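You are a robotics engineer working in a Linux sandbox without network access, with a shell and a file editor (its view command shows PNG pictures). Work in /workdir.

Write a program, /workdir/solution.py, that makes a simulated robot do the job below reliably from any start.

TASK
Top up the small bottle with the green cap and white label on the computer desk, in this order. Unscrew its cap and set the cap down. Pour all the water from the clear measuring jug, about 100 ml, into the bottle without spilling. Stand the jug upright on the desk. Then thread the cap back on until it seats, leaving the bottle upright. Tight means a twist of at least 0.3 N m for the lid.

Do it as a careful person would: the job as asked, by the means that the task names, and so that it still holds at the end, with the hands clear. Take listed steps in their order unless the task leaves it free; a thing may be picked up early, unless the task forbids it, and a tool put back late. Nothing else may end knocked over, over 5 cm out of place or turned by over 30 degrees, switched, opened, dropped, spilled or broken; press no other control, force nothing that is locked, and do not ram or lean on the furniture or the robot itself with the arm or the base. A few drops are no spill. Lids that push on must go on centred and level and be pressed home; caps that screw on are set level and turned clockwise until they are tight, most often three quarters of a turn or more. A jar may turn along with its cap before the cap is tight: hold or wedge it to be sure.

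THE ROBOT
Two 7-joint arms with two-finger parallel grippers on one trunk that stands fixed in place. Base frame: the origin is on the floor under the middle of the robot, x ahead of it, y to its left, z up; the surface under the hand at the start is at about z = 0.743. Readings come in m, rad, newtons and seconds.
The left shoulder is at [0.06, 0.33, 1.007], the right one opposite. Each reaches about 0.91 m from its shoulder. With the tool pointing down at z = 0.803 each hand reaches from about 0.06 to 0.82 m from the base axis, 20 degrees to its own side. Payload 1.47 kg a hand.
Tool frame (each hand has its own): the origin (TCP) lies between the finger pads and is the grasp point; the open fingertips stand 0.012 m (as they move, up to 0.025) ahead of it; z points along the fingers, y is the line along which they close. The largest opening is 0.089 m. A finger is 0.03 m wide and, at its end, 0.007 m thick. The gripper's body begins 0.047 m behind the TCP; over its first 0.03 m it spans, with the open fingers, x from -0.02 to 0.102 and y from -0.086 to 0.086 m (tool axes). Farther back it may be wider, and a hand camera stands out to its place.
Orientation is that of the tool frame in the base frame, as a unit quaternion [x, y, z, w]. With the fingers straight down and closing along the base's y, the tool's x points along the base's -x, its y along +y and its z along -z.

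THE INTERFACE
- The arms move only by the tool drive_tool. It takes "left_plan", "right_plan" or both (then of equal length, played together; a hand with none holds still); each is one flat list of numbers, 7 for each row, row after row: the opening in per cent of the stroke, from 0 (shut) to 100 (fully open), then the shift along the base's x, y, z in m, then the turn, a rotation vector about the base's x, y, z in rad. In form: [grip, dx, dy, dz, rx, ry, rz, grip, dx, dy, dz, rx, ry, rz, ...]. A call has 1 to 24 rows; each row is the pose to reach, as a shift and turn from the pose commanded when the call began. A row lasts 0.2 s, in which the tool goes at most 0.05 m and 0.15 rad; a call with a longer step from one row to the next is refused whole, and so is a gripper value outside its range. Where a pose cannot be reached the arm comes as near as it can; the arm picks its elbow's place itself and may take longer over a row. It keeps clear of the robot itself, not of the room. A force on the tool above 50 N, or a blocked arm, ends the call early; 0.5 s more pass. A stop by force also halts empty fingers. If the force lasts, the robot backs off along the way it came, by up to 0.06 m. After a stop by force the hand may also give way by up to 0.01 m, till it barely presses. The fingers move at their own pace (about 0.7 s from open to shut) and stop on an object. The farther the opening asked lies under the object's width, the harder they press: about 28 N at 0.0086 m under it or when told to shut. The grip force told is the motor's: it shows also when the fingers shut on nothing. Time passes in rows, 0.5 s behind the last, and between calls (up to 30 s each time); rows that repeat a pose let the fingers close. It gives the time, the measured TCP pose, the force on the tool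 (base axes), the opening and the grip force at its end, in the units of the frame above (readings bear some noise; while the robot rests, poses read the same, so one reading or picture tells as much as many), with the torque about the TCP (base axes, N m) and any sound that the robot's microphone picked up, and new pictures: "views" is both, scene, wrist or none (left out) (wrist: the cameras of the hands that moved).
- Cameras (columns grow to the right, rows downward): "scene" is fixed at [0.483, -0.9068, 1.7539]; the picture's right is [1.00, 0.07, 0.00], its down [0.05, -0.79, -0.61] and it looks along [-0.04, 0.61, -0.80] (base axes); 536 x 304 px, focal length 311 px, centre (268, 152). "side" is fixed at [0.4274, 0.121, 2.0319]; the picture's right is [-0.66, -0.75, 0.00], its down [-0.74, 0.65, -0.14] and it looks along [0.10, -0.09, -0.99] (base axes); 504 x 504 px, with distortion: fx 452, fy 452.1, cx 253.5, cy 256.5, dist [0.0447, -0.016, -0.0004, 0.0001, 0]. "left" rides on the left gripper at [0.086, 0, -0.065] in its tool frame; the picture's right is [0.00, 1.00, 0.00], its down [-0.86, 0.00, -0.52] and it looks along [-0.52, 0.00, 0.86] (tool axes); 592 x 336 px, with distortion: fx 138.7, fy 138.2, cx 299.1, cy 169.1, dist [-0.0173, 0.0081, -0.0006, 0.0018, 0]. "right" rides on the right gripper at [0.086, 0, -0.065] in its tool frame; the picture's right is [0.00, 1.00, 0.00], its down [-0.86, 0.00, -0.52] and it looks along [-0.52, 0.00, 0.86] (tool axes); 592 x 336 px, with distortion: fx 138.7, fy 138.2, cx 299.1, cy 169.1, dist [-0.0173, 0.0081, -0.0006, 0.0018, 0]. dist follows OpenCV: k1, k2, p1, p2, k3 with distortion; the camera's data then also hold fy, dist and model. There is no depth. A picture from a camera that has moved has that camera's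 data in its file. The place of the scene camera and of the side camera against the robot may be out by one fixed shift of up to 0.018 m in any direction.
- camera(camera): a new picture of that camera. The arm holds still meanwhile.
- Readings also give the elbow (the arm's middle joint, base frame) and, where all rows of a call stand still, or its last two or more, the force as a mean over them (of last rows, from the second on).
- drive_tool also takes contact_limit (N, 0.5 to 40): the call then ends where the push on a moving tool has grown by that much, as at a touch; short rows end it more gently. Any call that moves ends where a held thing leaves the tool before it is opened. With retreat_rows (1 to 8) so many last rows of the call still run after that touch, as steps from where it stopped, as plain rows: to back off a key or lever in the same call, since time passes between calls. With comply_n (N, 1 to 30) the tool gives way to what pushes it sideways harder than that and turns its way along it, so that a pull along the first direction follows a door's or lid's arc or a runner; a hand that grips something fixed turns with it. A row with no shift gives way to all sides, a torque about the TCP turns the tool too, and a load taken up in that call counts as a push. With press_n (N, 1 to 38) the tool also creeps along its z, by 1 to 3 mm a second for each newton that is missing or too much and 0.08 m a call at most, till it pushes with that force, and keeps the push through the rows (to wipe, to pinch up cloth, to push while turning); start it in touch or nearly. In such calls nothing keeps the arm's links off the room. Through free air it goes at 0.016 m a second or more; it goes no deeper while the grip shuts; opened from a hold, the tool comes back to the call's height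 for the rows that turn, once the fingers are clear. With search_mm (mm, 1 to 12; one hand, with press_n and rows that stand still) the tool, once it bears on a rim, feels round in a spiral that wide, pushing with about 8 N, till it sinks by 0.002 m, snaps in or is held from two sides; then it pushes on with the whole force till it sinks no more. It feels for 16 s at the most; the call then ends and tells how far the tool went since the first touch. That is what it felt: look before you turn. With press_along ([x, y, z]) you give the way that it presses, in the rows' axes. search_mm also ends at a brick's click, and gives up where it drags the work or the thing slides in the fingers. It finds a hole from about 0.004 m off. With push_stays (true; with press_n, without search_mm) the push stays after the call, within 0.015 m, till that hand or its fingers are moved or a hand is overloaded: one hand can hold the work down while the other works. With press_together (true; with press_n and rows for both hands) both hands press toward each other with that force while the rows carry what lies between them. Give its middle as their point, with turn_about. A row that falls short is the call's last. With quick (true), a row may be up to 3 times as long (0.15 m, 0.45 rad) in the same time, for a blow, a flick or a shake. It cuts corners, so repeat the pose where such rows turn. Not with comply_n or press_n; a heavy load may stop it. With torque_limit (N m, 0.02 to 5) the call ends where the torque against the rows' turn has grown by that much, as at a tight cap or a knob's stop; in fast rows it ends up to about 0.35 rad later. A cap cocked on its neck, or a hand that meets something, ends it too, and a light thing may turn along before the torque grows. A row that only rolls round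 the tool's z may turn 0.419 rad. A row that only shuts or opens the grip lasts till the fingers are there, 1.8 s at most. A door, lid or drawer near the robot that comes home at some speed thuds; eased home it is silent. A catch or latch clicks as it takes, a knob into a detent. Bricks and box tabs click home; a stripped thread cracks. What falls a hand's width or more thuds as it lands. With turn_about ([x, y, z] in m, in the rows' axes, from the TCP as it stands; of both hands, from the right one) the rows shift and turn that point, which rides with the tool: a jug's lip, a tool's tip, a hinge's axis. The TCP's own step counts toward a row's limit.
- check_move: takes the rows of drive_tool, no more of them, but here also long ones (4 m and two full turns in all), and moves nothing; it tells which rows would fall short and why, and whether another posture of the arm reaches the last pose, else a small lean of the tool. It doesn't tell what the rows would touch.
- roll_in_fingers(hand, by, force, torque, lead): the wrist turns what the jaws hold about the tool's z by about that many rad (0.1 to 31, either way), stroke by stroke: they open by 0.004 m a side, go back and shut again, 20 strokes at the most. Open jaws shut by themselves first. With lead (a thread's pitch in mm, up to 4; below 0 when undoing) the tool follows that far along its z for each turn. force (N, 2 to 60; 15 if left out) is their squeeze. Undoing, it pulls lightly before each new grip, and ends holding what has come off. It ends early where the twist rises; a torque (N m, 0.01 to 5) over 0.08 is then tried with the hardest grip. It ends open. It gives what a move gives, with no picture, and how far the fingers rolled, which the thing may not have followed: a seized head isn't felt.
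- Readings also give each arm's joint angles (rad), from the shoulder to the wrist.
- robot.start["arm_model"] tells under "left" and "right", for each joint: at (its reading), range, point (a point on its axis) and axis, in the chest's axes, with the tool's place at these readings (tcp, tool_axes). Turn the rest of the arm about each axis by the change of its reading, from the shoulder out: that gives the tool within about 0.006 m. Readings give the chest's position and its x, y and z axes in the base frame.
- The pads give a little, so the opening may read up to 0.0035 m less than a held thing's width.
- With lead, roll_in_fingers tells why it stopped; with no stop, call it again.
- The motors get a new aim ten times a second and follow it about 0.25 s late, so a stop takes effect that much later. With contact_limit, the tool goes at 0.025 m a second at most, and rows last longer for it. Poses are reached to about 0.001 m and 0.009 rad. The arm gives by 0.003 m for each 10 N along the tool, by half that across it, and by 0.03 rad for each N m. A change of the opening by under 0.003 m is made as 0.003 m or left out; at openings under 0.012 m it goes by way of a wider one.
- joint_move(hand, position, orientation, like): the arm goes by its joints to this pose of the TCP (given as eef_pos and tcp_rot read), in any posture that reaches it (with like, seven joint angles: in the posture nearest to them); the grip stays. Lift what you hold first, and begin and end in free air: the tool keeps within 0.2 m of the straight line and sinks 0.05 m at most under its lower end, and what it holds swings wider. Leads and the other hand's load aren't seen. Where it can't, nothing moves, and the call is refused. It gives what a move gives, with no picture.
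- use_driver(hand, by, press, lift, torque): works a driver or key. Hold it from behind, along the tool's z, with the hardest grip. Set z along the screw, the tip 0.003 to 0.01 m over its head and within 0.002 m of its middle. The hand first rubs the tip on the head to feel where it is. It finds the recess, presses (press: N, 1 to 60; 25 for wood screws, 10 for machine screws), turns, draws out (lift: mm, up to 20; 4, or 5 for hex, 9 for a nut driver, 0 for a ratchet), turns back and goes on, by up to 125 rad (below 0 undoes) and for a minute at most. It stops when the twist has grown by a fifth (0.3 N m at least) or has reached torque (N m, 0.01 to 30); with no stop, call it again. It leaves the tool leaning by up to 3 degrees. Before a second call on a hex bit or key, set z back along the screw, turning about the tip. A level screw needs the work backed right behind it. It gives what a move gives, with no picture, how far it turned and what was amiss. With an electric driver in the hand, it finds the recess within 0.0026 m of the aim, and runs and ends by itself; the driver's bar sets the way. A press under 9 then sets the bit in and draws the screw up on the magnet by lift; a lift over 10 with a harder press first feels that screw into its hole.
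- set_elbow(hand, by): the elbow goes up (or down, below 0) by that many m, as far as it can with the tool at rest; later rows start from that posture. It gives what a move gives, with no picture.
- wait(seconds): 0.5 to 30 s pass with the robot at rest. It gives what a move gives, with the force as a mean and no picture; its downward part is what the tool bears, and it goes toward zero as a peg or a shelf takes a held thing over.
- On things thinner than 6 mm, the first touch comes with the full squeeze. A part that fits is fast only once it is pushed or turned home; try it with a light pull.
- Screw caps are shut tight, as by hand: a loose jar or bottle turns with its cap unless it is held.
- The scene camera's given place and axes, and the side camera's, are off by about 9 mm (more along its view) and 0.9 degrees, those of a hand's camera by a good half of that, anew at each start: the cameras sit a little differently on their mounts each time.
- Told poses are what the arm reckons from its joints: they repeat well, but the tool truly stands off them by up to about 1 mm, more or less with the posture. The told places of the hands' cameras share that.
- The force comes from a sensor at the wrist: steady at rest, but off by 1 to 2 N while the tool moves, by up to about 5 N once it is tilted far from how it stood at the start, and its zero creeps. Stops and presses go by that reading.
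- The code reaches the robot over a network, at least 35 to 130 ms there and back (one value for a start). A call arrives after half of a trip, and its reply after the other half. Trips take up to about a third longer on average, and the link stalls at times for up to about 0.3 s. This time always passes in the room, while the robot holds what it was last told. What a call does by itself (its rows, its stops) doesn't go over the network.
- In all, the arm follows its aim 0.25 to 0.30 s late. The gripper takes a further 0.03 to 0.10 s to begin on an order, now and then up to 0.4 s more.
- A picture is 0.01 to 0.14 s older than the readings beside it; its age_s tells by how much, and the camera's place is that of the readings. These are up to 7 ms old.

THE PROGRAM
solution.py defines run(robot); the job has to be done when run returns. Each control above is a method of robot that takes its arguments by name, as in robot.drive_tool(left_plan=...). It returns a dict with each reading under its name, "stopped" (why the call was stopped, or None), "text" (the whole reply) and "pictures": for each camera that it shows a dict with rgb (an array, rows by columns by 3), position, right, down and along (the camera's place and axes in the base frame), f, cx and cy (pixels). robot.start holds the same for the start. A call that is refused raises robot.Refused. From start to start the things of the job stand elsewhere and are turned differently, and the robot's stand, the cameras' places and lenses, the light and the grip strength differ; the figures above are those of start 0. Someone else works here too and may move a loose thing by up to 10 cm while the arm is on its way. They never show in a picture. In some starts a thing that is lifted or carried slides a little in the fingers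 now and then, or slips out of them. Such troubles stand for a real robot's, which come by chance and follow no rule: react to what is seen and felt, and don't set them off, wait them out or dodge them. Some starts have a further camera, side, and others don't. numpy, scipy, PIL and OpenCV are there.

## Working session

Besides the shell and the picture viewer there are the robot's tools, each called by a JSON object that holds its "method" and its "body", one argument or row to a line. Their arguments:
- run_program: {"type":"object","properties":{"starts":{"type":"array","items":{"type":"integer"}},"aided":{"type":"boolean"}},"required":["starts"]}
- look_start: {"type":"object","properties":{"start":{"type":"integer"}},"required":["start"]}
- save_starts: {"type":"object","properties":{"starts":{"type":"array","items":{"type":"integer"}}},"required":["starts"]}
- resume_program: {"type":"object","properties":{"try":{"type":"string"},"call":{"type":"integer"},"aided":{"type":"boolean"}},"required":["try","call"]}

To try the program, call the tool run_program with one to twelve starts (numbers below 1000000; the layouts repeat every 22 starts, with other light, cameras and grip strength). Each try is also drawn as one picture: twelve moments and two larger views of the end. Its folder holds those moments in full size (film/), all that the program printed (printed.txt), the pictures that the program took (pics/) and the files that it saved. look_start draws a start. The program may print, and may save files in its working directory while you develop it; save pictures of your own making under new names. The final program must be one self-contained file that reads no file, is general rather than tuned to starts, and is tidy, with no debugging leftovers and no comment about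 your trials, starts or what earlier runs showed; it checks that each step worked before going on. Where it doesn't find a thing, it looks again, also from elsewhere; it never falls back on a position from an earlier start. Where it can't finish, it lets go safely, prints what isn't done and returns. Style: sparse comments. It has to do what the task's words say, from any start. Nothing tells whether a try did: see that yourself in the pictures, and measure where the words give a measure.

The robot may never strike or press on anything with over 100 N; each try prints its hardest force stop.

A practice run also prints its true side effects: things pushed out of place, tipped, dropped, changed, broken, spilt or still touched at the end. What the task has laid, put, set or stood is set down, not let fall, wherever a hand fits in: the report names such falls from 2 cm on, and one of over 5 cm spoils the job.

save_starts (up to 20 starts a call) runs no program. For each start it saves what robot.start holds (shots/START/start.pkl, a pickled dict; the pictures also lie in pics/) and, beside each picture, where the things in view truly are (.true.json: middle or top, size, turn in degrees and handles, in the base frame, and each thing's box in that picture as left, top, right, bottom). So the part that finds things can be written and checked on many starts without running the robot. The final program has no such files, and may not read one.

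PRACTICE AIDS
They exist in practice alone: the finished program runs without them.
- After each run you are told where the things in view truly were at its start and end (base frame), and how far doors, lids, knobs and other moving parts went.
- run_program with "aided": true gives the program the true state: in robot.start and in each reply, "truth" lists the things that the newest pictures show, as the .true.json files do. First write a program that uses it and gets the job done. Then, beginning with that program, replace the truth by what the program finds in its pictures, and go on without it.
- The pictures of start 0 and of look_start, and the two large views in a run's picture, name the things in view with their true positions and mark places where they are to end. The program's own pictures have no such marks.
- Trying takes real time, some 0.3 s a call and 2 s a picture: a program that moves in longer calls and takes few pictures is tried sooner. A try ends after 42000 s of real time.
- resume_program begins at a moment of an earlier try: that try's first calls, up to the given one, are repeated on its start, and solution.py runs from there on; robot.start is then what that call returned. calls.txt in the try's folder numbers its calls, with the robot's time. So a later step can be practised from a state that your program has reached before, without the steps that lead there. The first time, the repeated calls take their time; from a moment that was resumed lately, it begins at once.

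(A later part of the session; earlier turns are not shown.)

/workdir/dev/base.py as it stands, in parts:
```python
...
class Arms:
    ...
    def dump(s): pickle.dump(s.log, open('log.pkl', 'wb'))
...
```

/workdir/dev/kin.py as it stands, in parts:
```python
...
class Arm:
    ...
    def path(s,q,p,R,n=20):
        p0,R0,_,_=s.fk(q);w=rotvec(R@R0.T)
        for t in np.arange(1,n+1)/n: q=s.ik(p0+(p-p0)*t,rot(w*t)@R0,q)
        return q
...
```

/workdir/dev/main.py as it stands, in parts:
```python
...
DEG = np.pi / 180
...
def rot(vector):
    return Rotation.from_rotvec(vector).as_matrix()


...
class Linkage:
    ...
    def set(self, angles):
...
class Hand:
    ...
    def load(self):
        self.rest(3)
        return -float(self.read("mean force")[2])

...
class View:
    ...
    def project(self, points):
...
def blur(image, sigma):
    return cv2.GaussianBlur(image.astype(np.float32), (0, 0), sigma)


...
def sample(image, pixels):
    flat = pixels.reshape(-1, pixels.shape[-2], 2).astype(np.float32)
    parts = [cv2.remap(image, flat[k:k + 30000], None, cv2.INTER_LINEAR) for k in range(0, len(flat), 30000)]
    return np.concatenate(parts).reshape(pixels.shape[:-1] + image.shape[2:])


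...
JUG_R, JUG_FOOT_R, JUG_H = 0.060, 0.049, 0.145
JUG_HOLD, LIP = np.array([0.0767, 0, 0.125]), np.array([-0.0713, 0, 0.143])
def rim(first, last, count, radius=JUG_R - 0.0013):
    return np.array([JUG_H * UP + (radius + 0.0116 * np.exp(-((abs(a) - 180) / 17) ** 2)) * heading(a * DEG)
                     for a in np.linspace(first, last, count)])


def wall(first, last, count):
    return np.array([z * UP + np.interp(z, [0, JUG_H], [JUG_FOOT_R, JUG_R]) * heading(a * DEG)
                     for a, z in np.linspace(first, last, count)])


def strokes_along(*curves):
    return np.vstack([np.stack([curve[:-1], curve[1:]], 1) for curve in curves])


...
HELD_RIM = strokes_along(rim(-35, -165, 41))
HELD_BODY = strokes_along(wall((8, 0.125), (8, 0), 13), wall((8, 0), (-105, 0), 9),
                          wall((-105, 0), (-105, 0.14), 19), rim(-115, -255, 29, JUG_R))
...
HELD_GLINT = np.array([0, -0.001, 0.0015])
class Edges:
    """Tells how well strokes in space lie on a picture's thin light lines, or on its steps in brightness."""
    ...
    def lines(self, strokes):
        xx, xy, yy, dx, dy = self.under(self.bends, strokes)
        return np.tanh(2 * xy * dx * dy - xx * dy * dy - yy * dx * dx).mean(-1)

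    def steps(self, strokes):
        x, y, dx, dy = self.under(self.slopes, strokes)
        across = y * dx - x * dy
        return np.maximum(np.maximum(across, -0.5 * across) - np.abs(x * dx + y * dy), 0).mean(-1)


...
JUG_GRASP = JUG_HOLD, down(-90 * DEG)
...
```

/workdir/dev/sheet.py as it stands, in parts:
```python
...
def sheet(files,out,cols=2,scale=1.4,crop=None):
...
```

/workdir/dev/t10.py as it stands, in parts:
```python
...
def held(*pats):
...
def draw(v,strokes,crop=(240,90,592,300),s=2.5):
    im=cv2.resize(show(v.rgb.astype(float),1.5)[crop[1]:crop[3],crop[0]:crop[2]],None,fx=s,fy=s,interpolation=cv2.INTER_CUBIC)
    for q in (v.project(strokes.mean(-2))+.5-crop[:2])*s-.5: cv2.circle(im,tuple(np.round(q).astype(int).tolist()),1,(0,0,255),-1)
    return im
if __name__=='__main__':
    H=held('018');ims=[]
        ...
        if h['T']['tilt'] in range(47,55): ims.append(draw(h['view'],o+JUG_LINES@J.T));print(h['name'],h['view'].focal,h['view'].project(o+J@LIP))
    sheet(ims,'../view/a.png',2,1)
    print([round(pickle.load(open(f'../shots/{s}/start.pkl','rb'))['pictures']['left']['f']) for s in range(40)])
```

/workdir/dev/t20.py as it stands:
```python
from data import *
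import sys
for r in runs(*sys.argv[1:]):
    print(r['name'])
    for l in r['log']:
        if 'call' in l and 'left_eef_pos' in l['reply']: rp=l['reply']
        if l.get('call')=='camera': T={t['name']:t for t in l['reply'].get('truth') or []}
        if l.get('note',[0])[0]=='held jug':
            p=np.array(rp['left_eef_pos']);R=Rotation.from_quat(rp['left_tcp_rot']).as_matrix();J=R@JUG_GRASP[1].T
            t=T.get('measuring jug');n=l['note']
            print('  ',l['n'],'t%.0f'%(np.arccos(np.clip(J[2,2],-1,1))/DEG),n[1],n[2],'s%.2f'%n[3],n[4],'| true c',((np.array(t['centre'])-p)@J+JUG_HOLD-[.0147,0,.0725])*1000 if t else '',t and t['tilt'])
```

View /workdir/view/a.png

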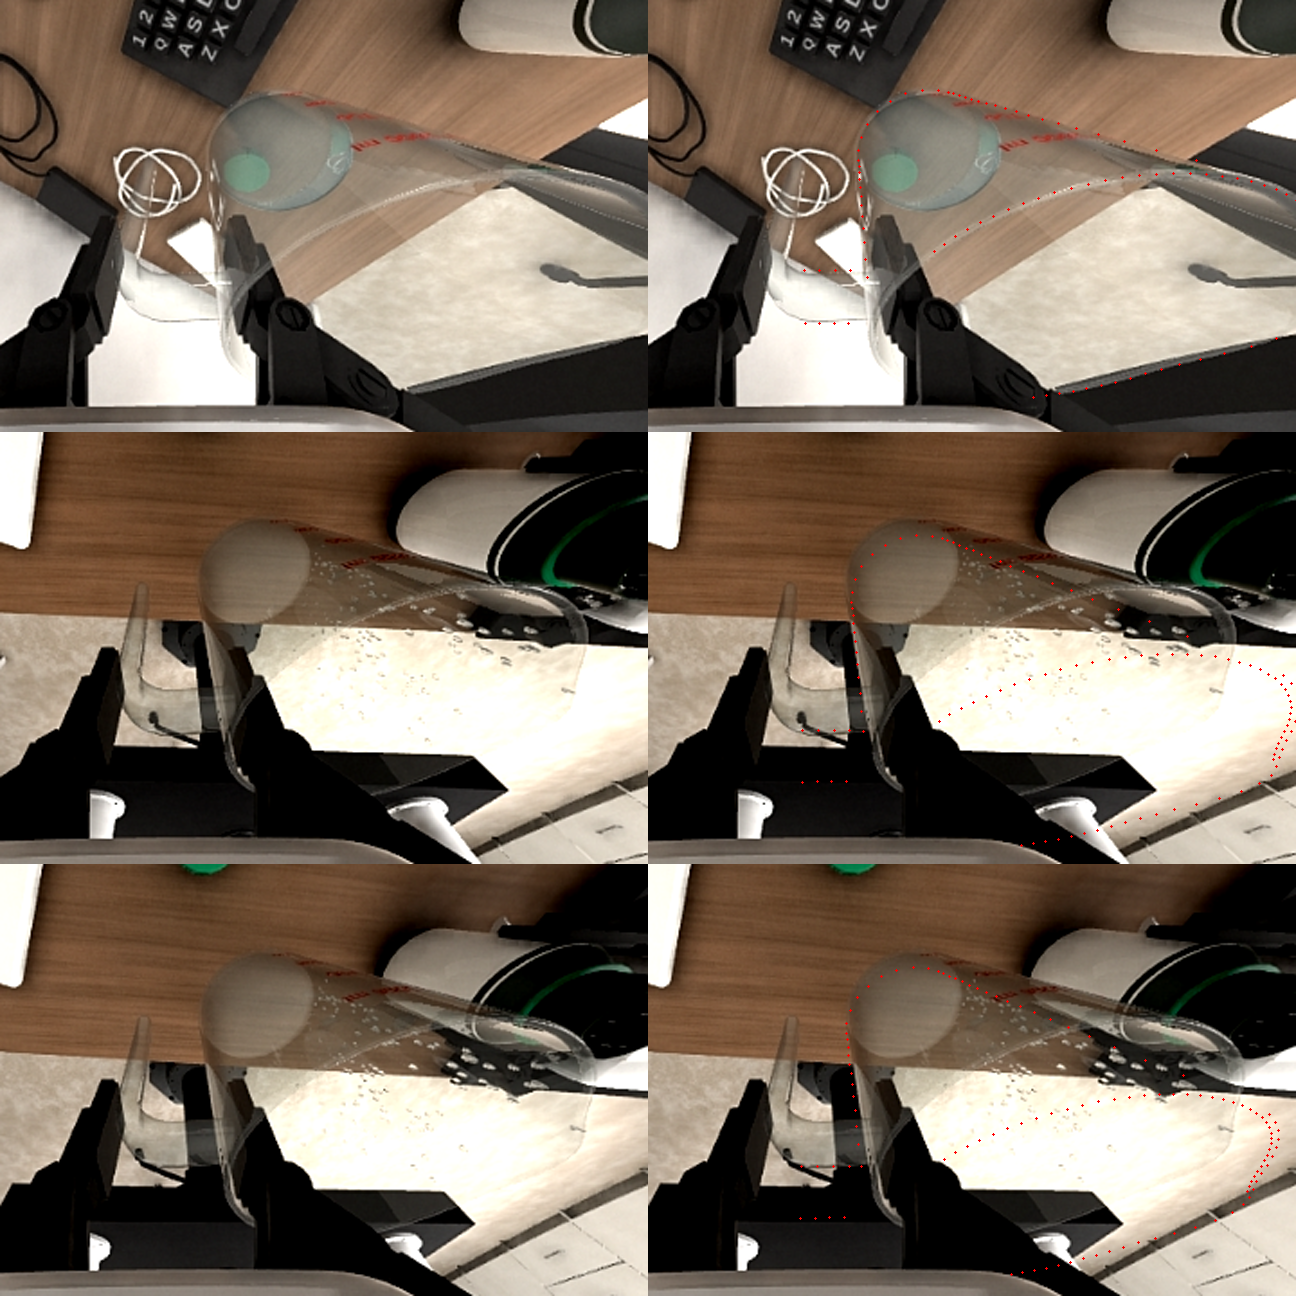

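```bash
cd /workdir/dev && python3 t20.py 020_ | sed 's/  */ /g; s/| true c//; s/None//; s/0\.04/w/' | tr -d '\n' | sed 's/020_start/\n/g' | cut -c1-420; echo; cd ..; for d in runs/020_*; do echo -n "${d#*start}: "; sed 's/  */ /g' $d/printed.txt | grep -E 'there|touch|stood|weights|!!|cross|SLIP|seat|searched|held cap' | head -16 | sed -E 's/^\[([0-9]+) [0-9.]+\] /\1:/; s/\[ ?-?0\. -?0\. /[/; s/(\.[0-9])[0-9]{2}/\1/g' | cut -c1-120 | tr '\n' '|'; echo; done
```

```text
44 66 t15 [-0.3 2.5 -0.9] [ 0.5 -0.2 -1.5] s1.33 w95   70 t50 [-1.2 -0.9 -0.7] [0.1 0.3 0.9] s1.44 w95   72 t57 [-0.8 0.9 -1.1] [ 0.3 -0.2 -0.5] s1.61 w95   83 t0 [-1.8 7. -5.4] [ 1. -1.7 -2.7] s1.12 w95  
45 65 t15 [-0.4 1.3 -1.5] [ 0.2 -0.3 -1. ] s1.91 w99   68 t50 [-0.2 0.9 -1.3] [ 0.6 -0.4 -1.1] s2.32 w97   70 t57 [-1.1 1.6 -1.7] [ 0.6 -0.5 -1.2] s2.55 w97   80 t0 [-1.6 3.1 0.5] [ 2.6 -1.1 -2.3] s1.47 w97  
46 67 t15 [-0. 0.4 -0. ] [ 0.7 0.7 -0. ] s1.72 w96   71 t50 [-0.4 -0.5 0.8] [0.2 1. 0.8] s1.95 w96   73 t57 [0.5 0.5 0.4] [ 0.2 0.6 -0. ] s2.31 w96   87 t0 [-0.3 1.5 0.9] [0.4 1.5 0.1] s1.65 w96  
56 66 t15 [ 0.9 0.7 -0.9] [ 0.3 -0.3 -1.1] s1.62 w95   69 t50 [-0.9 0.2 -1.7] [0.1 0.2 0.2] s1.97 w95   71 t57 [-0.8 0.1 -1.3] [ 0. 0.2 -0.4] s2.08 w95   83 t0 [-0.6 0.7 -0.3] [-0.1 0.9 0.2] s1.53 w95  
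57 87 t15 [0.8 2. 0.2] [-0. 0.6 -1.2] s1.21 w99   90 t50 [-0.3 1.1 -0.5] [-0.4 0.6 -0. ] s1.42 w99   92 t57 [-1.2 0.6 -1.4] [ 0.1 0.1 -0.2] s1.49 w99   103 t0 [-0.4 0.5 0.1] [-0. 0.6 0.3] s1.04 w99  
58 65 t15 [ 0.4 0.9 -0.4] [-0.9 0.1 -0.6] s1.11 w96   69 t50 [-1.1 1.3 -1.8] [-0.5 -0.3 -0.8] s1.20 w96   71 t57 [-1.7 6.7 -2.4] [ 1.4 -0.5 -2.5] s1.32 w96   73 t56 [-0. 0.1 -1.5] [-0.1 -0.4 0.1] s1.32 w96   84 t1 [ -2.2 3.2 -17.5] [ 0.5 -5.7 -1.1] s1.16 w88  
59 67 t15 [-1.3 10.2 -3.4] [ 2.1 -0.4 -3. ] s1.17 w97   71 t50 [ 0.4 -0.3 0.9] [-0.2 0.9 0.3] s1.69 w97   73 t57 [1.1 1.1 1.2] [-0.2 0.5 -1. ] s1.77 w97   83 t0 [-1.4 2. -5.8] [-1.3 -1.1 1. ] s1.28 w97   85 t1 [-0.4 0.7 -0.4] [-0.3 -0.1 -0.8] s1.19 w97  
60 67 t15 [-0.3 -0.4 0.7] [-0.2 0.8 1.1] s1.11 w98   71 t50 [-0.7 0.4 0.1] [-0.4 0.1 -0.7] s1.50 w98   73 t57 [-0.9 -0.1 -0.4] [ 0. 0.2 -0.1] s1.58 w98   84 t0 [-0.9 1.2 0.7] [ 0.3 0.5 -0.7] s1.08 w98  
62 88 t15 [-0.8 1. -9.4] [ 0.1 -2.7 -0.6] s1.84 w91   90 t12 [-1. -1. -1.1] [ 0.8 -1.5 -1.2] s1.82 w91   93 t47 [-1.1 0.1 -8.1] [ 0.8 -1.6 -1. ] s2.15 w91   95 t46 [-1.9 -1.2 -0.7] [0.3 0.5 1.2] s2.13 w91   97 t52 [-0.8 0.2 -0.4] [ 0.2 -0. -0. ] s2.30 w91   110 t4 [-1.4 -0.2 -4.3] [ 0.7 -1. -0.6] s1.36 w91  
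63 83 t15 [-1.6 0.4 -1.7] [ 0.8 0.1 -0.2] s1.81 w99   86 t50 [-0.5 0.2 -1.9] [ 0.5 0. -0.5] s2.20 w99   88 t57 [-0.2 1.2 -2. ] [ 0.5 -0.3 -1.2] s2.47 w99   97 t0 [-0.9 13.3 -0.1] [ 0.3 -1.8 -2.6] s1.26 w93   99 t2 [-2.3 0.8 -3.2] [-0.3 -1.7 0.4] s1.41 w93   106 t2 [-1.9 3.6 -3.9] [-0.2 -2. -0.9] s1.51 w93   113 t2 [-2.2 3.2 -4.2] [-0.5 -2. -0.6] s1.44 w93   120 t2 [-2.2 2.8 -3.9] [-0.4 -1.9 -0.4] s1.44 w93   127 t2 [
64 64 t15 [ 0.7 1.2 -0.5] [ 0.6 -0.2 -1.4] s1.91 0.0501   68 t50 [-0.5 0.5 -0.8] [0.2 0.5 0. ] s2.20 0.0501   70 t57 [ 0.1 0.9 -0.8] [ 0.1 0.1 -0.8] s2.48 0.0501   79 t0 [ -0.5 2.8 -12.4] [ 0.4 -3.5 -2.9] s1.50 w93   81 t4 [-1.8 0.8 -1.6] [ 1. -0.6 -0.8] s1.59 w93  
65 91 t15 [ 0.1 0.3 -0.9] [ 0.2 0.1 -1. ] s1.97 w99   95 t50 [-1.4 0.7 -1.7] [ 0.3 -0.2 -0.9] s1.99 w99   97 t57 [-0.9 0.3 -1.5] [ 0.4 -0. -0.7] s2.14 w95   109 t0 [-0.4 -2.4 -0.6] [0. 0.3 1.2] s1.45 w95  

44: 48:touch [-0.7]|59:there 0.46|84:weights 2.78 1.71|86:touch [0.1]|92:stood [ 0.65 -0.8 0. ] 0.73|104:held cap [-0.4 0.4 0.4] 0.94|106:seat [14.3]|107:searched [-0.4 1.5 0.8]|
45: 49:touch [-0.1]|58:there 0.49|81:weights 2.61 1.69|83:touch [0.7]|88:stood [-0.3 0. 0. ] 0.69|99:held cap [-0.1 0.1 -0.4] 0.9|101:seat [13.0]|102:searched [-4.1 2.1 0.2]|
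46: 48:touch [-0.5]|57:there 0.87|88:weights 2.88 2.04|90:touch [0.5]|95:stood [-1.65 -0.15 0. ] 0.85|105:held cap [-0.7 0.7 -0.2] 1.1|107:seat [13.8]|108:searched [ 2.2 -1.0 0.5]|
56: 49:touch [0.1]|59:there 0.91|74:cross 3.12|84:weights 2.67 1.55|86:touch [0.5]|91:stood [-1. 0.35 0. ] 0.75|102:held cap [-0.1 0.1 0.9] 1.03|104:seat [13.9]|105:searched [-0.2 1.2 0.7]|
57: 48:touch [-0.3]|59:there 0.29|80:there 0.3|104:weights 3.11 1.74|106:touch [0.5]|111:stood [0.8 0.65 0. ] 0.76|122:held cap [-0.7 0.7 0.3] 1.09|124:seat [0.4]|
58: 48:touch [-0.2]|58:there 0.31|85:weights 2.59 1.52|87:touch [4.9]|92:stood [ 2.85 -8.65 0. ] 0.69|103:held cap [ 0.6 -0.6 2.4] 1.37|105:seat [0.2]|
59: 48:touch [-0.4]|60:there 0.35|86:weights 2.81 1.64|88:touch [-2.6]|93:stood [-0.3 -2. 0. ] 0.81|106:held cap [-0.1 0.1 -0.0] 1.02|108:seat [13.8]|109:searched [-0.7 1.6 0.3]|
60: 48:touch [-0.3]|57:there 0.39|85:weights 2.76 1.77|87:touch [0.6]|92:stood [-1. 0.5 0. ] 0.83|102:held cap [-1.8 1.8 1.8] 1.11|104:seat [15.2]|105:searched [0.2 1.8 1.9]|
62: 49:touch [-0.6]|60:there 0.23|80:there 0.23|100:cross 5.55|111:weights 2.56 1.69|113:touch [2.43]|118:stood [-0.65 -0.5 0. ] 0.84|130:held cap [-0.9 0.9 0.7] 1.23|132:seat [14.7]|133:searched [-0.5 0.9 1.1]|
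63: 47:touch [-0.2]|57:there 0.23|76:there 0.57|100:weights 2.76 1.69|101:touch [15.5]|103:touch [14.7]|107:weights 2.76 1.82|108:touch [14.3]|110:touch [14.2]|114:weights 2.76 1.51|115:touch [14.7]|117:touch [14.3]|121:weights 2.76 1.83|122:touch [14.1]|124:touch [13.7]|128:weights 2.76 1.62|
64: 47:touch [-0.4]|57:there 0.4|82:weights 2.65 1.89|85:touch [-0.42]|90:stood [-0.5 -0.5 0. ] 0.75|101:held cap [-1.2 1.2 3.0] 1.38|103:seat [14.4]|104:searched [-0.4 1.7 1.0]|
65: 48:touch [-0.5]|59:there 0.26|83:there 0.3|110:weights 2.82 1.92|112:touch [0.2]|117:stood [ 1. -0.5 0. ] 0.69|129:held cap [-1.9 1.9 2.0] 1.33|131:seat [15.7]|132:searched [-1.2 2.1 2.5]|
```

```bash
cd /workdir/dev && cat > t22.py <<'E'
from t10 import *
import os
def allheld():
    if os.path.exists('held.pkl'): return pickle.load(open('held.pkl','rb'))
    H=[h for h in held('018','019','020') if not (h['name']=='020_start63' and h['n']>106)]
    for h in H:
        h['J']=h['R']@JUG_GRASP[1].T;h['o']=h['p']-h['J']@(JUG_HOLD+[0,0,.001*(h['name']<'019')]);h['tilt']=np.arccos(np.clip(h['J'][2,2],-1,1))/DEG
    pickle.dump(H,open('held.pkl','wb'));return H
def redness(rgb):
    r,g,b=np.log(blur(rgb,.7)+12).transpose(2,0,1)
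    x=(r-g)-np.abs(g-b)*.0-(g-b)*1.0
    return x-cv2.morphologyEx(x,cv2.MORPH_OPEN,np.ones((11,5),np.uint8))
if __name__=='__main__':
    H=allheld();print(len(H));ims=[]
    for h in H[::max(1,len(H)//24)][:24]:
        x=redness(h['view'].rgb)[95:190,335:495];im=np.clip(x*700,0,255).astype(np.uint8)
        im=cv2.resize(np.dstack([im]*3),None,fx=2,fy=2);cv2.putText(im,'%s %d t%.0f'%(h['name'][2:].replace('_start','/'),h['n'],h['tilt']),(2,185),0,.45,(0,255,255));ims.append(im)
    sheet(ims,'../view/a.png',4,1)
E
python3 t22.py
```

```text
133
```

View /workdir/view/a.png

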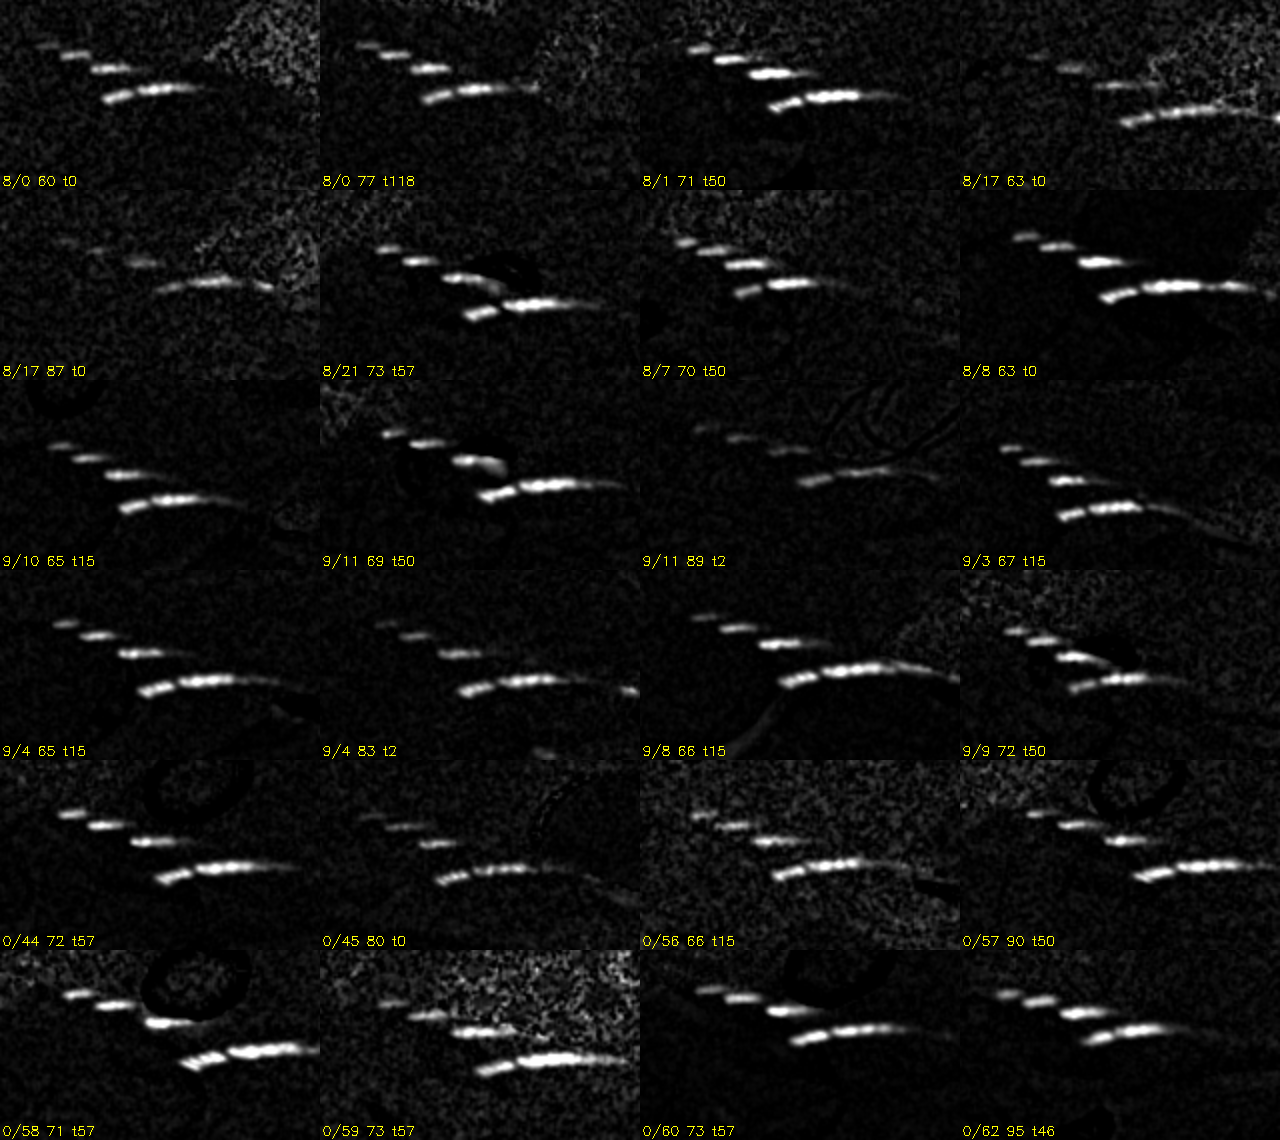

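```bash
cd /workdir/dev; cat > t23.py <<'E'
from t22 import *
H=allheld();first={}
for h in H: first.setdefault(h['name'],h['w'])
A,Z=np.meshgrid(np.arange(-20,-140,-.5),np.arange(.14,0,-.0005))
Rr=np.interp(Z,[0,JUG_H],[JUG_FOOT_R,JUG_R]);P=np.stack([Rr*np.cos(A*DEG),Rr*np.sin(A*DEG),Z],-1)
ims=[];acc=[];seen=set()
for h in H:
    if h['w']!=first[h['name']] or h['name'] in('020_start62',) or not 45<h['tilt']<53: continue
    u=sample(redness(h['view'].rgb),h['view'].project(h['o']+P@h['J'].T));acc.append(u)
    if h['name'] not in seen and len(ims)<9: seen.add(h['name']);ims.append(np.dstack([np.clip(u*600,0,255).astype(np.uint8)]*3))
m=np.mean(acc,0);ims.append(np.dstack([np.clip(m*800,0,255).astype(np.uint8)]*3))
sheet(ims,'../view/a.png',5,1)
prof=m[:,60:140].mean(1)
for i in range(1,len(prof)-1):
    if prof[i]>.04 and prof[i]==prof[max(i-10,0):i+10].max():
        row=m[i];on=A[0][row>row.max()/2];print(round(Z[i,0],4),prof[i],on.max(),on.min())
E
python3 t23.py
```

```text
0.121 0.1537654 -71.0 -91.0
0.0935 0.08826546 -80.0 -124.5
0.064 0.079064935 -80.0 -139.5
0.033 0.06531898 -80.0 -139.0
```

View /workdir/view/a.png

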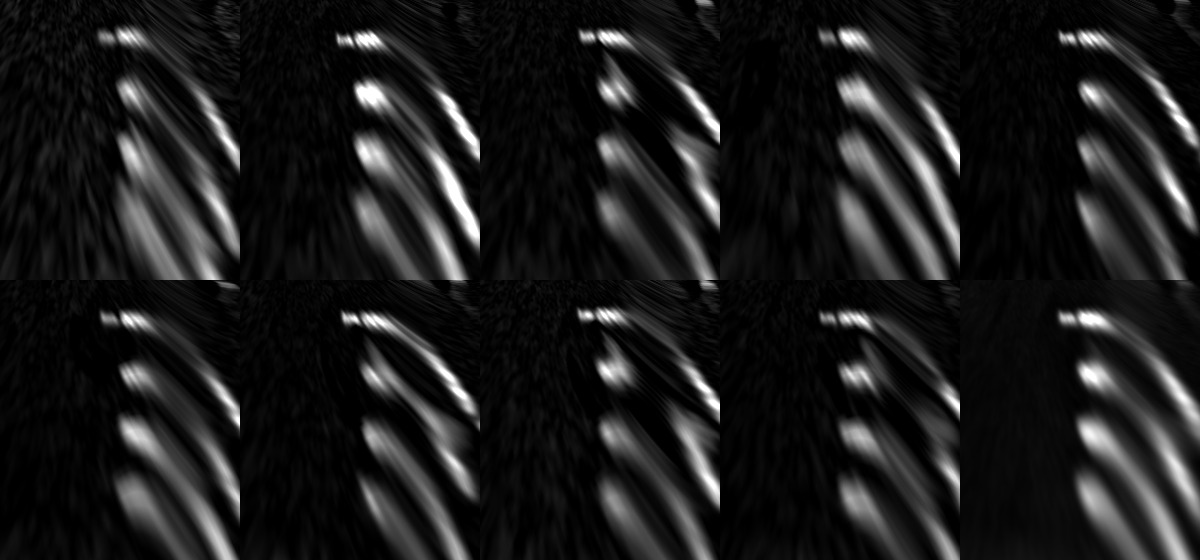

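```bash
cd /workdir/dev && cat > t24.py <<'E'
from t22 import *
import time
MARKS=((.121,-70.5),(.0935,-79.5),(.064,-79.5),(.033,-79.5))
ON=np.vstack([wall((a,z),(-91,z),int(a+91)//2+1) for z,a in MARKS])
OFF=np.vstack([wall((a+2,z),(a+12,z),6) for z,a in MARKS]+[wall((-70,z),(-84,z),6) for z in (.114,.127)])
def fit2(view,base,axes,spread,wr=0,prior=.004):
    def placed(slides,points):
        turns=Rotation.from_rotvec(slides[:,3:]).as_matrix().transpose(0,2,1)
        return ((points-JUG_HOLD)@turns+(JUG_HOLD+slides[:,:3])[:,None])@axes.T+base
    red=redness(view.rgb);draw=np.random.default_rng(0).standard_normal;slides=draw((3000,6))*spread
    for sigma,scatter in ((2,.3),(1.5,.2),(1,.12),(.7,.07),(.5,.04),(.5,0)):
        im=blur(np.tanh(red/.3),sigma)
        fit=sample(im,view.project(placed(slides,ON))).mean(1)-sample(im,view.project(placed(slides,OFF))).mean(1)
        scores=fit-prior*((slides/spread)**2).sum(1)
        if wr and sigma<1.2:
            st=(HELD_RIM+HELD_GLINT);scores=scores+wr*Edges(view,1.5).lines(placed(slides,st.reshape(-1,3)).reshape(len(slides),-1,2,3))
        best=slides[np.argsort(-scores)[:30]];top=fit[scores.argmax()]
        slides=np.vstack([best,np.repeat(best,40,0)+draw((1200,6))*spread*scatter])
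    return best[0],top
def lip(x): return (rot(x[3:])@(LIP-JUG_HOLD)+JUG_HOLD+x[:3]-LIP)*1000
if __name__=='__main__':
  H=allheld();first={}
  for h in H: first.setdefault(h['name'],h['w'])
  first['020_start62']=0
  for name,spread,wr in (('tight',[.0005,.001,.005,.007,.06,.007],0),('tight+rim',[.0005,.001,.005,.007,.06,.007],.15),('wide',[.001,.003,.005,.02,.06,.03],0)):
    t=time.time();F=[fit2(h['view'],h['o'],h['J'],np.array(spread),wr) for h in H]
    L=np.array([lip(f[0]) for f,h in zip(F,H) if h['w']==first[h['name']]])
    print(name,'t',round((time.time()-t)/len(H),2),'mean',L.mean(0),'sd',L.std(0),'max',np.abs(L).max(0),'scores',np.sort([f[1] for f in F])[[0,1,2,5,20,60,-1]]*100)
    if name!='tight+rim':
      last=None
      for f,h in zip(F,H):
        if h['w']!=first[h['name']] and (h['name'],h['w'])!=last: last=h['name'],h['w'];print('   ',h['name'],h['n'],'t%.0f'%h['tilt'],h['w'],lip(f[0]),f[0][:3]*1000,f[0][3:]/DEG,round(f[1],2))
E
python3 t24.py | sed 's/  */ /g'
```

```text
tight t 0.06 mean [ 0.1 -0.1 0.4] sd [0.2 0.6 1.4] max [0.5 1.8 3.7] scores [25.2 26.4 26.5 27. 41.1 59.9 74.3]
 018_start17 69 t50 0.0492 [-0.6 -2. -6. ] [-0.2 -1.4 -2.4] [-0.4 -1.4 0.3] 0.7
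 018_start17 87 t0 0.0488 [ -0.8 -2.4 -10.9] [-0.2 -2.2 -5.7] [ 0.1 -2. 0.1] 0.29
 018_start7 86 t0 0.0491 [-0.7 -1.7 -6.3] [-0.3 -1.3 -2.8] [-0. -1.4 0.2] 0.26
 019_start10 81 t0 0.0495 [-0.1 0.1 0.1] [-0.2 -0.2 -0.9] [ 0. 0.4 -0.1] 0.5
 019_start11 87 t3 0.0493 [-0.4 -2. -3.3] [-0.2 -1.4 -2.2] [ 0. -0.4 0.2] 0.27
 019_start3 81 t0 0.0487 [ -0.9 -2.5 -12.3] [-0.4 -2. -8.1] [ 0.2 -1.6 0.2] 0.27
 020_start45 68 t50 0.0497 [-0. -0.8 -1.2] [ 0.1 -0.4 -0.6] [-0. -0.2 0.1] 0.72
 020_start58 84 t1 0.0488 [-0.3 -2.7 -4.3] [-0.3 -1.8 -4. ] [-0. -0.1 0.3] 0.5
 020_start62 88 t15 0.0491 [-0.9 -0.4 -8.8] [-0.2 -0.3 -1.7] [ 0.1 -2.7 0. ] 0.56
 020_start63 97 t0 0.0493 [ -0.8 -1.3 -12.4] [-0.2 -1. -6.4] [-0.1 -2.3 0.2] 0.33
 020_start64 79 t0 0.0493 [-0.7 -1.3 -8.9] [-0.2 -1. -5.1] [ 0.1 -1.5 0.1] 0.36
 020_start65 97 t57 0.0495 [-0.1 -1. 0.3] [-0.2 -0.9 -0.8] [0.2 0.4 0. ] 0.6
tight+rim t 0.15 mean [ 0. 0. -0.1] sd [0.3 0.5 1.4] max [1. 1.4 3.3] scores [21. 24.3 24.8 27. 40.7 59.2 74.4]
wide t 0.06 mean [-0.1 -0. 0.1] sd [0.3 0.8 1.2] max [0.8 2.6 3.4] scores [26.1 26.6 27.2 29.2 41.1 59.9 74.9]
 018_start17 69 t50 0.0492 [-0.9 -1.3 -7.2] [-0.4 -1.8 -2.4] [-0.6 -1.9 -0.1] 0.71
 018_start17 87 t0 0.0488 [-0.3 -3.7 -9. ] [ 0.2 -2.8 -3.7] [ 0.6 -2. 0.3] 0.29
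 018_start7 86 t0 0.0491 [-0.8 -3.2 -4.8] [-0.3 -1.5 -0.4] [ 0.2 -1.7 0.6] 0.27
 019_start10 81 t0 0.0495 [-0.2 0. -0.2] [-0.3 -0.2 -0.7] [ 0.1 0.2 -0.1] 0.5
 019_start11 87 t3 0.0493 [-0.8 -0.9 -3.3] [-0.6 -3.5 -1. ] [ 0.3 -0.9 -1. ] 0.28
 019_start3 81 t0 0.0487 [ -1.4 -2.2 -11.5] [-0.7 -5. -4.5] [ 0.9 -2.7 -1.2] 0.29
 020_start45 68 t50 0.0497 [-0.3 -1.6 -0.9] [-0.3 0. -0.1] [ 0. -0.3 0.6] 0.72
 020_start58 84 t1 0.0488 [-0.5 -1.7 -3.3] [-0.2 -5.2 -0.1] [ 0.5 -1.3 -1.4] 0.53
 020_start62 88 t15 0.0491 [-1. -0.8 -8.6] [-0.3 -0.6 -0.9] [ 0.4 -3. 0. ] 0.56
 020_start63 97 t0 0.0493 [ -1. 0.1 -13.9] [-0.3 -2.3 -6. ] [-0.1 -3.1 -0.9] 0.34
 020_start64 79 t0 0.0493 [-1.1 -1.4 -8.3] [-0.5 -2.2 -3.2] [ 0.7 -1.9 -0.4] 0.36
 020_start65 97 t57 0.0495 [-0.1 -1. 0.4] [-0.1 -1.5 0.1] [ 0.3 0.1 -0.3] 0.6
```

```bash
cd /workdir/dev && cat > t25.py <<'E'
from t24 import *
RIM2=strokes_along(rim(-35,-190,48))
def fit3(view,base,axes,spread,wr=.4,wb=0,prior=.003,rimm=HELD_RIM,soft=.2):
    def placed(slides,points):
        turns=Rotation.from_rotvec(slides[:,3:]).as_matrix().transpose(0,2,1)
        return (((points.reshape(-1,3)-JUG_HOLD)@turns+(JUG_HOLD+slides[:,:3])[:,None])@axes.T+base).reshape(-1,*points.shape)
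    red=redness(view.rgb);draw=np.random.default_rng(0).standard_normal;slides=draw((3000,6))*spread
    for sigma,scatter in ((3,.35),(2.5,.25),(2,.17),(1.7,.11),(1.5,.07),(1.4,.04),(1.4,0)):
        im=blur(np.tanh(red/soft),sigma-.9);e=Edges(view,sigma)
        fit=sample(im,view.project(placed(slides,ON))).mean(1)-sample(im,view.project(placed(slides,OFF))).mean(1)
        scores=fit-prior*((slides/spread)**2).sum(1)+wr*e.lines(placed(slides,rimm+HELD_GLINT))
        if wb: scores+=wb*e.steps(placed(slides,HELD_BODY+HELD_GLINT))
        best=slides[np.argsort(-scores)[:30]];top=fit[scores.argmax()]
        slides=np.vstack([best,np.repeat(best,40,0)+draw((1200,6))*spread*scatter])
    return best[0],top
if __name__=='__main__':
  from multiprocessing import Pool
  H=allheld();first={}
  for h in H: first.setdefault(h['name'],h['w'])
  first['020_start62']=0;S=np.array([.0007,.0025,.005,.015,.06,.02])
  V=dict(rim=dict(),rim2=dict(rimm=RIM2),body=dict(wb=.8),body2=dict(wb=.4,wr=.5,rimm=RIM2))
  def one(h): return {k:fit3(h['view'],h['o'],h['J'],S,**v) for k,v in V.items()}
  F=Pool(4).map(one,H)
  for k in V:
    L=np.array([lip(f[k][0]) for f,h in zip(F,H) if h['w']==first[h['name']]])
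    print(k,'mean',L.mean(0),'sd',L.std(0),'max',np.abs(L).max(0),'scores',np.sort([f[k][1] for f in F])[[0,1,2,5,20,60,-1]]*100)
  for f,h in zip(F,H):
    if h['w']!=first[h['name']]:
        C=np.array([.0147,0,.0725]);x=f['body2'][0]
        print('   ',h['name'][1:],h['n'],'t%.0f'%h['tilt'],*[lip(f[k][0])[1:] for k in V],'c',(rot(x[3:])@(C-JUG_HOLD)+JUG_HOLD+x[:3]-C)*1000,((np.array(h['T']['centre'])-h['o'])@h['J']-C)*1000 if h['T'] else '')
E
nproc; python3 t25.py | sed 's/  */ /g'
```

```text
2
rim mean [-0.4 0.9 -1.3] sd [0.5 1.3 1.7] max [1.6 4.5 6.7] scores [25.9 30.6 33.7 36.3 50.5 71.9 84.9]
rim2 mean [-0.3 0.6 -1. ] sd [0.5 1.2 1.6] max [1.6 3.8 7.8] scores [29.9 33.2 33.3 36.1 51.4 71.8 84.6]
body mean [-0. 0.7 -0.7] sd [0.5 1. 1.4] max [1.6 5.3 6.4] scores [30. 31.8 33.7 35.9 50.6 71. 84.6]
body2 mean [-0.1 0.6 -0.8] sd [0.5 1. 1.4] max [1.6 3.7 7.6] scores [29.8 29.9 31.6 35.4 51.6 72.2 84.5]
 18_start17 69 t50 [ 2. -10.7] [ 1.4 -11.1] [ 1.7 -11.3] [ 1.5 -11.2] c [ 1.2 -1.1 -7.4] [ 2.2 -1.3 -7.4]
 18_start17 73 t56 [ 1.7 -10.1] [ 1.8 -10.1] [ 1.8 -10.1] [ 2. -10.5] c [ 1.6 -1.2 -6.9] [ 1.7 -0.8 -6.8]
 18_start17 78 t118 [ 1.4 -9.3] [ 0.9 -10. ] [ 1.6 -9.7] [ 1.6 -9.9] c [-0.2 -0.7 -7.5] [ 1.9 -1.1 -6.5]
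 18_start17 87 t0 [ 1.6 -17.4] [ 1.2 -17.5] [ 1.6 -16.9] [ 1.2 -17.4] c [ 2.8 -1.2 -11.8] [ 3.7 -2.8 -10.6]
 18_start7 86 t0 [ 0.6 -11.6] [ 1.7 -11.4] [ 3. -10.8] [ 1.6 -10.6] c [ 3.5 -1.6 -5.5] [ 2.8 -1.5 -5.8]
 19_start10 81 t0 [ 1.2 -1.7] [ 1.1 -1.8] [ 1.1 -2.6] [ 1.3 -2. ] c [-0.3 0.2 -1.6] [ 0.3 0.9 -0.2]
 19_start11 87 t3 [ 0.4 -11. ] [ 2.4 -10.4] [ 1.2 -10.6] [ 2.2 -10.3] c [ 2.4 -0.9 -5.8] [ 2.1 -1.9 -4.7]
 19_start11 89 t2 [ 0.3 -12.3] [ 2.1 -11.8] [-0.3 -9.9] [ 2.4 -11.7] c [ 3. -1. -6.1] [ 2.1 -1.4 -5.4]
 19_start3 81 t0 [ 1.4 -19.8] [ 0.9 -19.8] [ 2.9 -19.6] [ 1.6 -19.5] c [ 3.3 -0.4 -12.6] [ 2.6 -1.8 -11. ]
 19_start3 83 t4 [ 2.4 -18.9] [ 2.4 -19.1] [ 2.2 -19.1] [ 2.2 -19.2] c [ 3.4 -0.9 -11.9] [ 3. -2.4 -10.8]
 20_start45 68 t50 [-1. -1.2] [-0.9 -1.2] [-0.1 -1.2] [-0.5 -1.4] c [ 0.6 -0.2 -0.8] 
 20_start45 70 t57 [-0.8 -1.7] [-0.4 -1.5] [ 0.8 -1.3] [ 0.7 -1.3] c [ 0.4 -0.1 -1. ] 
 20_start45 80 t0 [-0.9 -2.5] [ 0.7 -2.1] [-1.2 -2.6] [ 1.5 -2.7] c [ 0.5 -0.9 -0.3] 
 20_start58 84 t1 [-1.6 -6.5] [-1.3 -7. ] [-2.5 -3.1] [-0.9 -4.2] c [-0.5 -2.7 -3.5] 
 20_start62 88 t15 [ -2.1 -10.4] [ -0.3 -10.1] [ 0.7 -9.2] [-0.4 -9.8] c [ 1.9 0.3 -5.7] 
 20_start62 90 t12 [ -0.4 -13. ] [-0.9 -9.5] [ 0.2 -9.3] [-0.6 -9.7] c [ 2.1 -0.6 -5.7] 
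 20_start62 93 t47 [ 0.1 -17. ] [ 0.3 -17.4] [ 0.7 -17.7] [ 0.1 -17.7] c [ 2.8 -0.6 -11.5] 
 20_start62 95 t46 [ 0. -17.1] [ -0.4 -17.7] [ 0. -18.1] [ -0.3 -18.4] c [ 2.7 -0.8 -12.1] 
 20_start62 97 t52 [ 0.4 -16.9] [ -0.1 -17.5] [ 0.6 -17.4] [ 0.2 -17.6] c [ 3.2 -0.9 -11.3] 
 20_start62 110 t4 [ -0.1 -21.1] [ -0.4 -20.5] [ -0.4 -20.5] [ -1.5 -21.2] c [ 4.3 -1.1 -14.2] 
 20_start63 97 t0 [ 1.6 -16.7] [ 0.5 -16.3] [ 0.6 -16.3] [ 0.2 -16.3] c [ 3.3 -0.7 -10.5] 
 20_start63 99 t2 [ 0.6 -15.8] [ 1.9 -15.8] [ -0.4 -16.4] [ 1.8 -16.2] c [ 3.4 -1.4 -10.3] 
 20_start63 106 t2 [ 0.7 -15.8] [ 1.7 -15.7] [ 1.6 -15. ] [ 1.4 -15.5] c [ 3.3 -1.6 -10.3] 
 20_start64 79 t0 [ 1.6 -12.6] [ 2.1 -12.6] [ 2. -12.6] [ 1.8 -12.7] c [ 2.8 -0.9 -7.6] 
 20_start64 81 t4 [ 1.3 -13.6] [ 0.9 -13.9] [ 0.4 -13.8] [ 1. -14.1] c [ 3.9 -1.1 -7.5] 
 20_start65 97 t57 [ 0.1 -1.1] [ 0.2 -1.4] [-0. -1.4] [-0.3 -1.7] c [-0.8 -0.3 -1.5] 
 20_start65 109 t0 [ 3.2 -3.7] [-0.9 -0.5] [-1.3 -0.7] [-0.2 -0.4] c [-1.1 0. -0.5] 
```

```bash
cd /workdir/dev && cat > t26.py <<'E'
from t25 import *
H=allheld();first={}
for h in H: first.setdefault(h['name'],h['w'])
first['020_start62']=0;S=np.array([.0007,.0025,.005,.015,.06,.02]);ims=[]
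for h in H:
    if h['tilt']>20 and h['tilt']<100: continue
    x,s=fit3(h['view'],h['o'],h['J'],S,wb=.8);l=lip(x)
    if (h['w']==first[h['name']] and np.linalg.norm(l)>4.5) or (h['name'],h['n'])==('020_start58',84):
        print(h['name'],h['n'],round(h['tilt']),l,s)
        pts=np.vstack([np.vstack([HELD_RIM,HELD_BODY])+HELD_GLINT,np.stack([ON,ON],1)[::2]])
        ims.append(draw(h['view'],((pts-JUG_HOLD)@rot(x[3:]).T+JUG_HOLD+x[:3])@h['J'].T+h['o'],(260,80,570,270),2))
sheet(ims[-4:],'../view/a.png',2,1)
E
python3 t26.py
```

```text
019_start4 81 1 [-0.4  5.3 -6.4] 0.53127146
020_start58 84 1 [ 0.3 -2.5 -3.1] 0.59515303
020_start59 83 0 [-0.3  4.2 -3.3] 0.61237967
```

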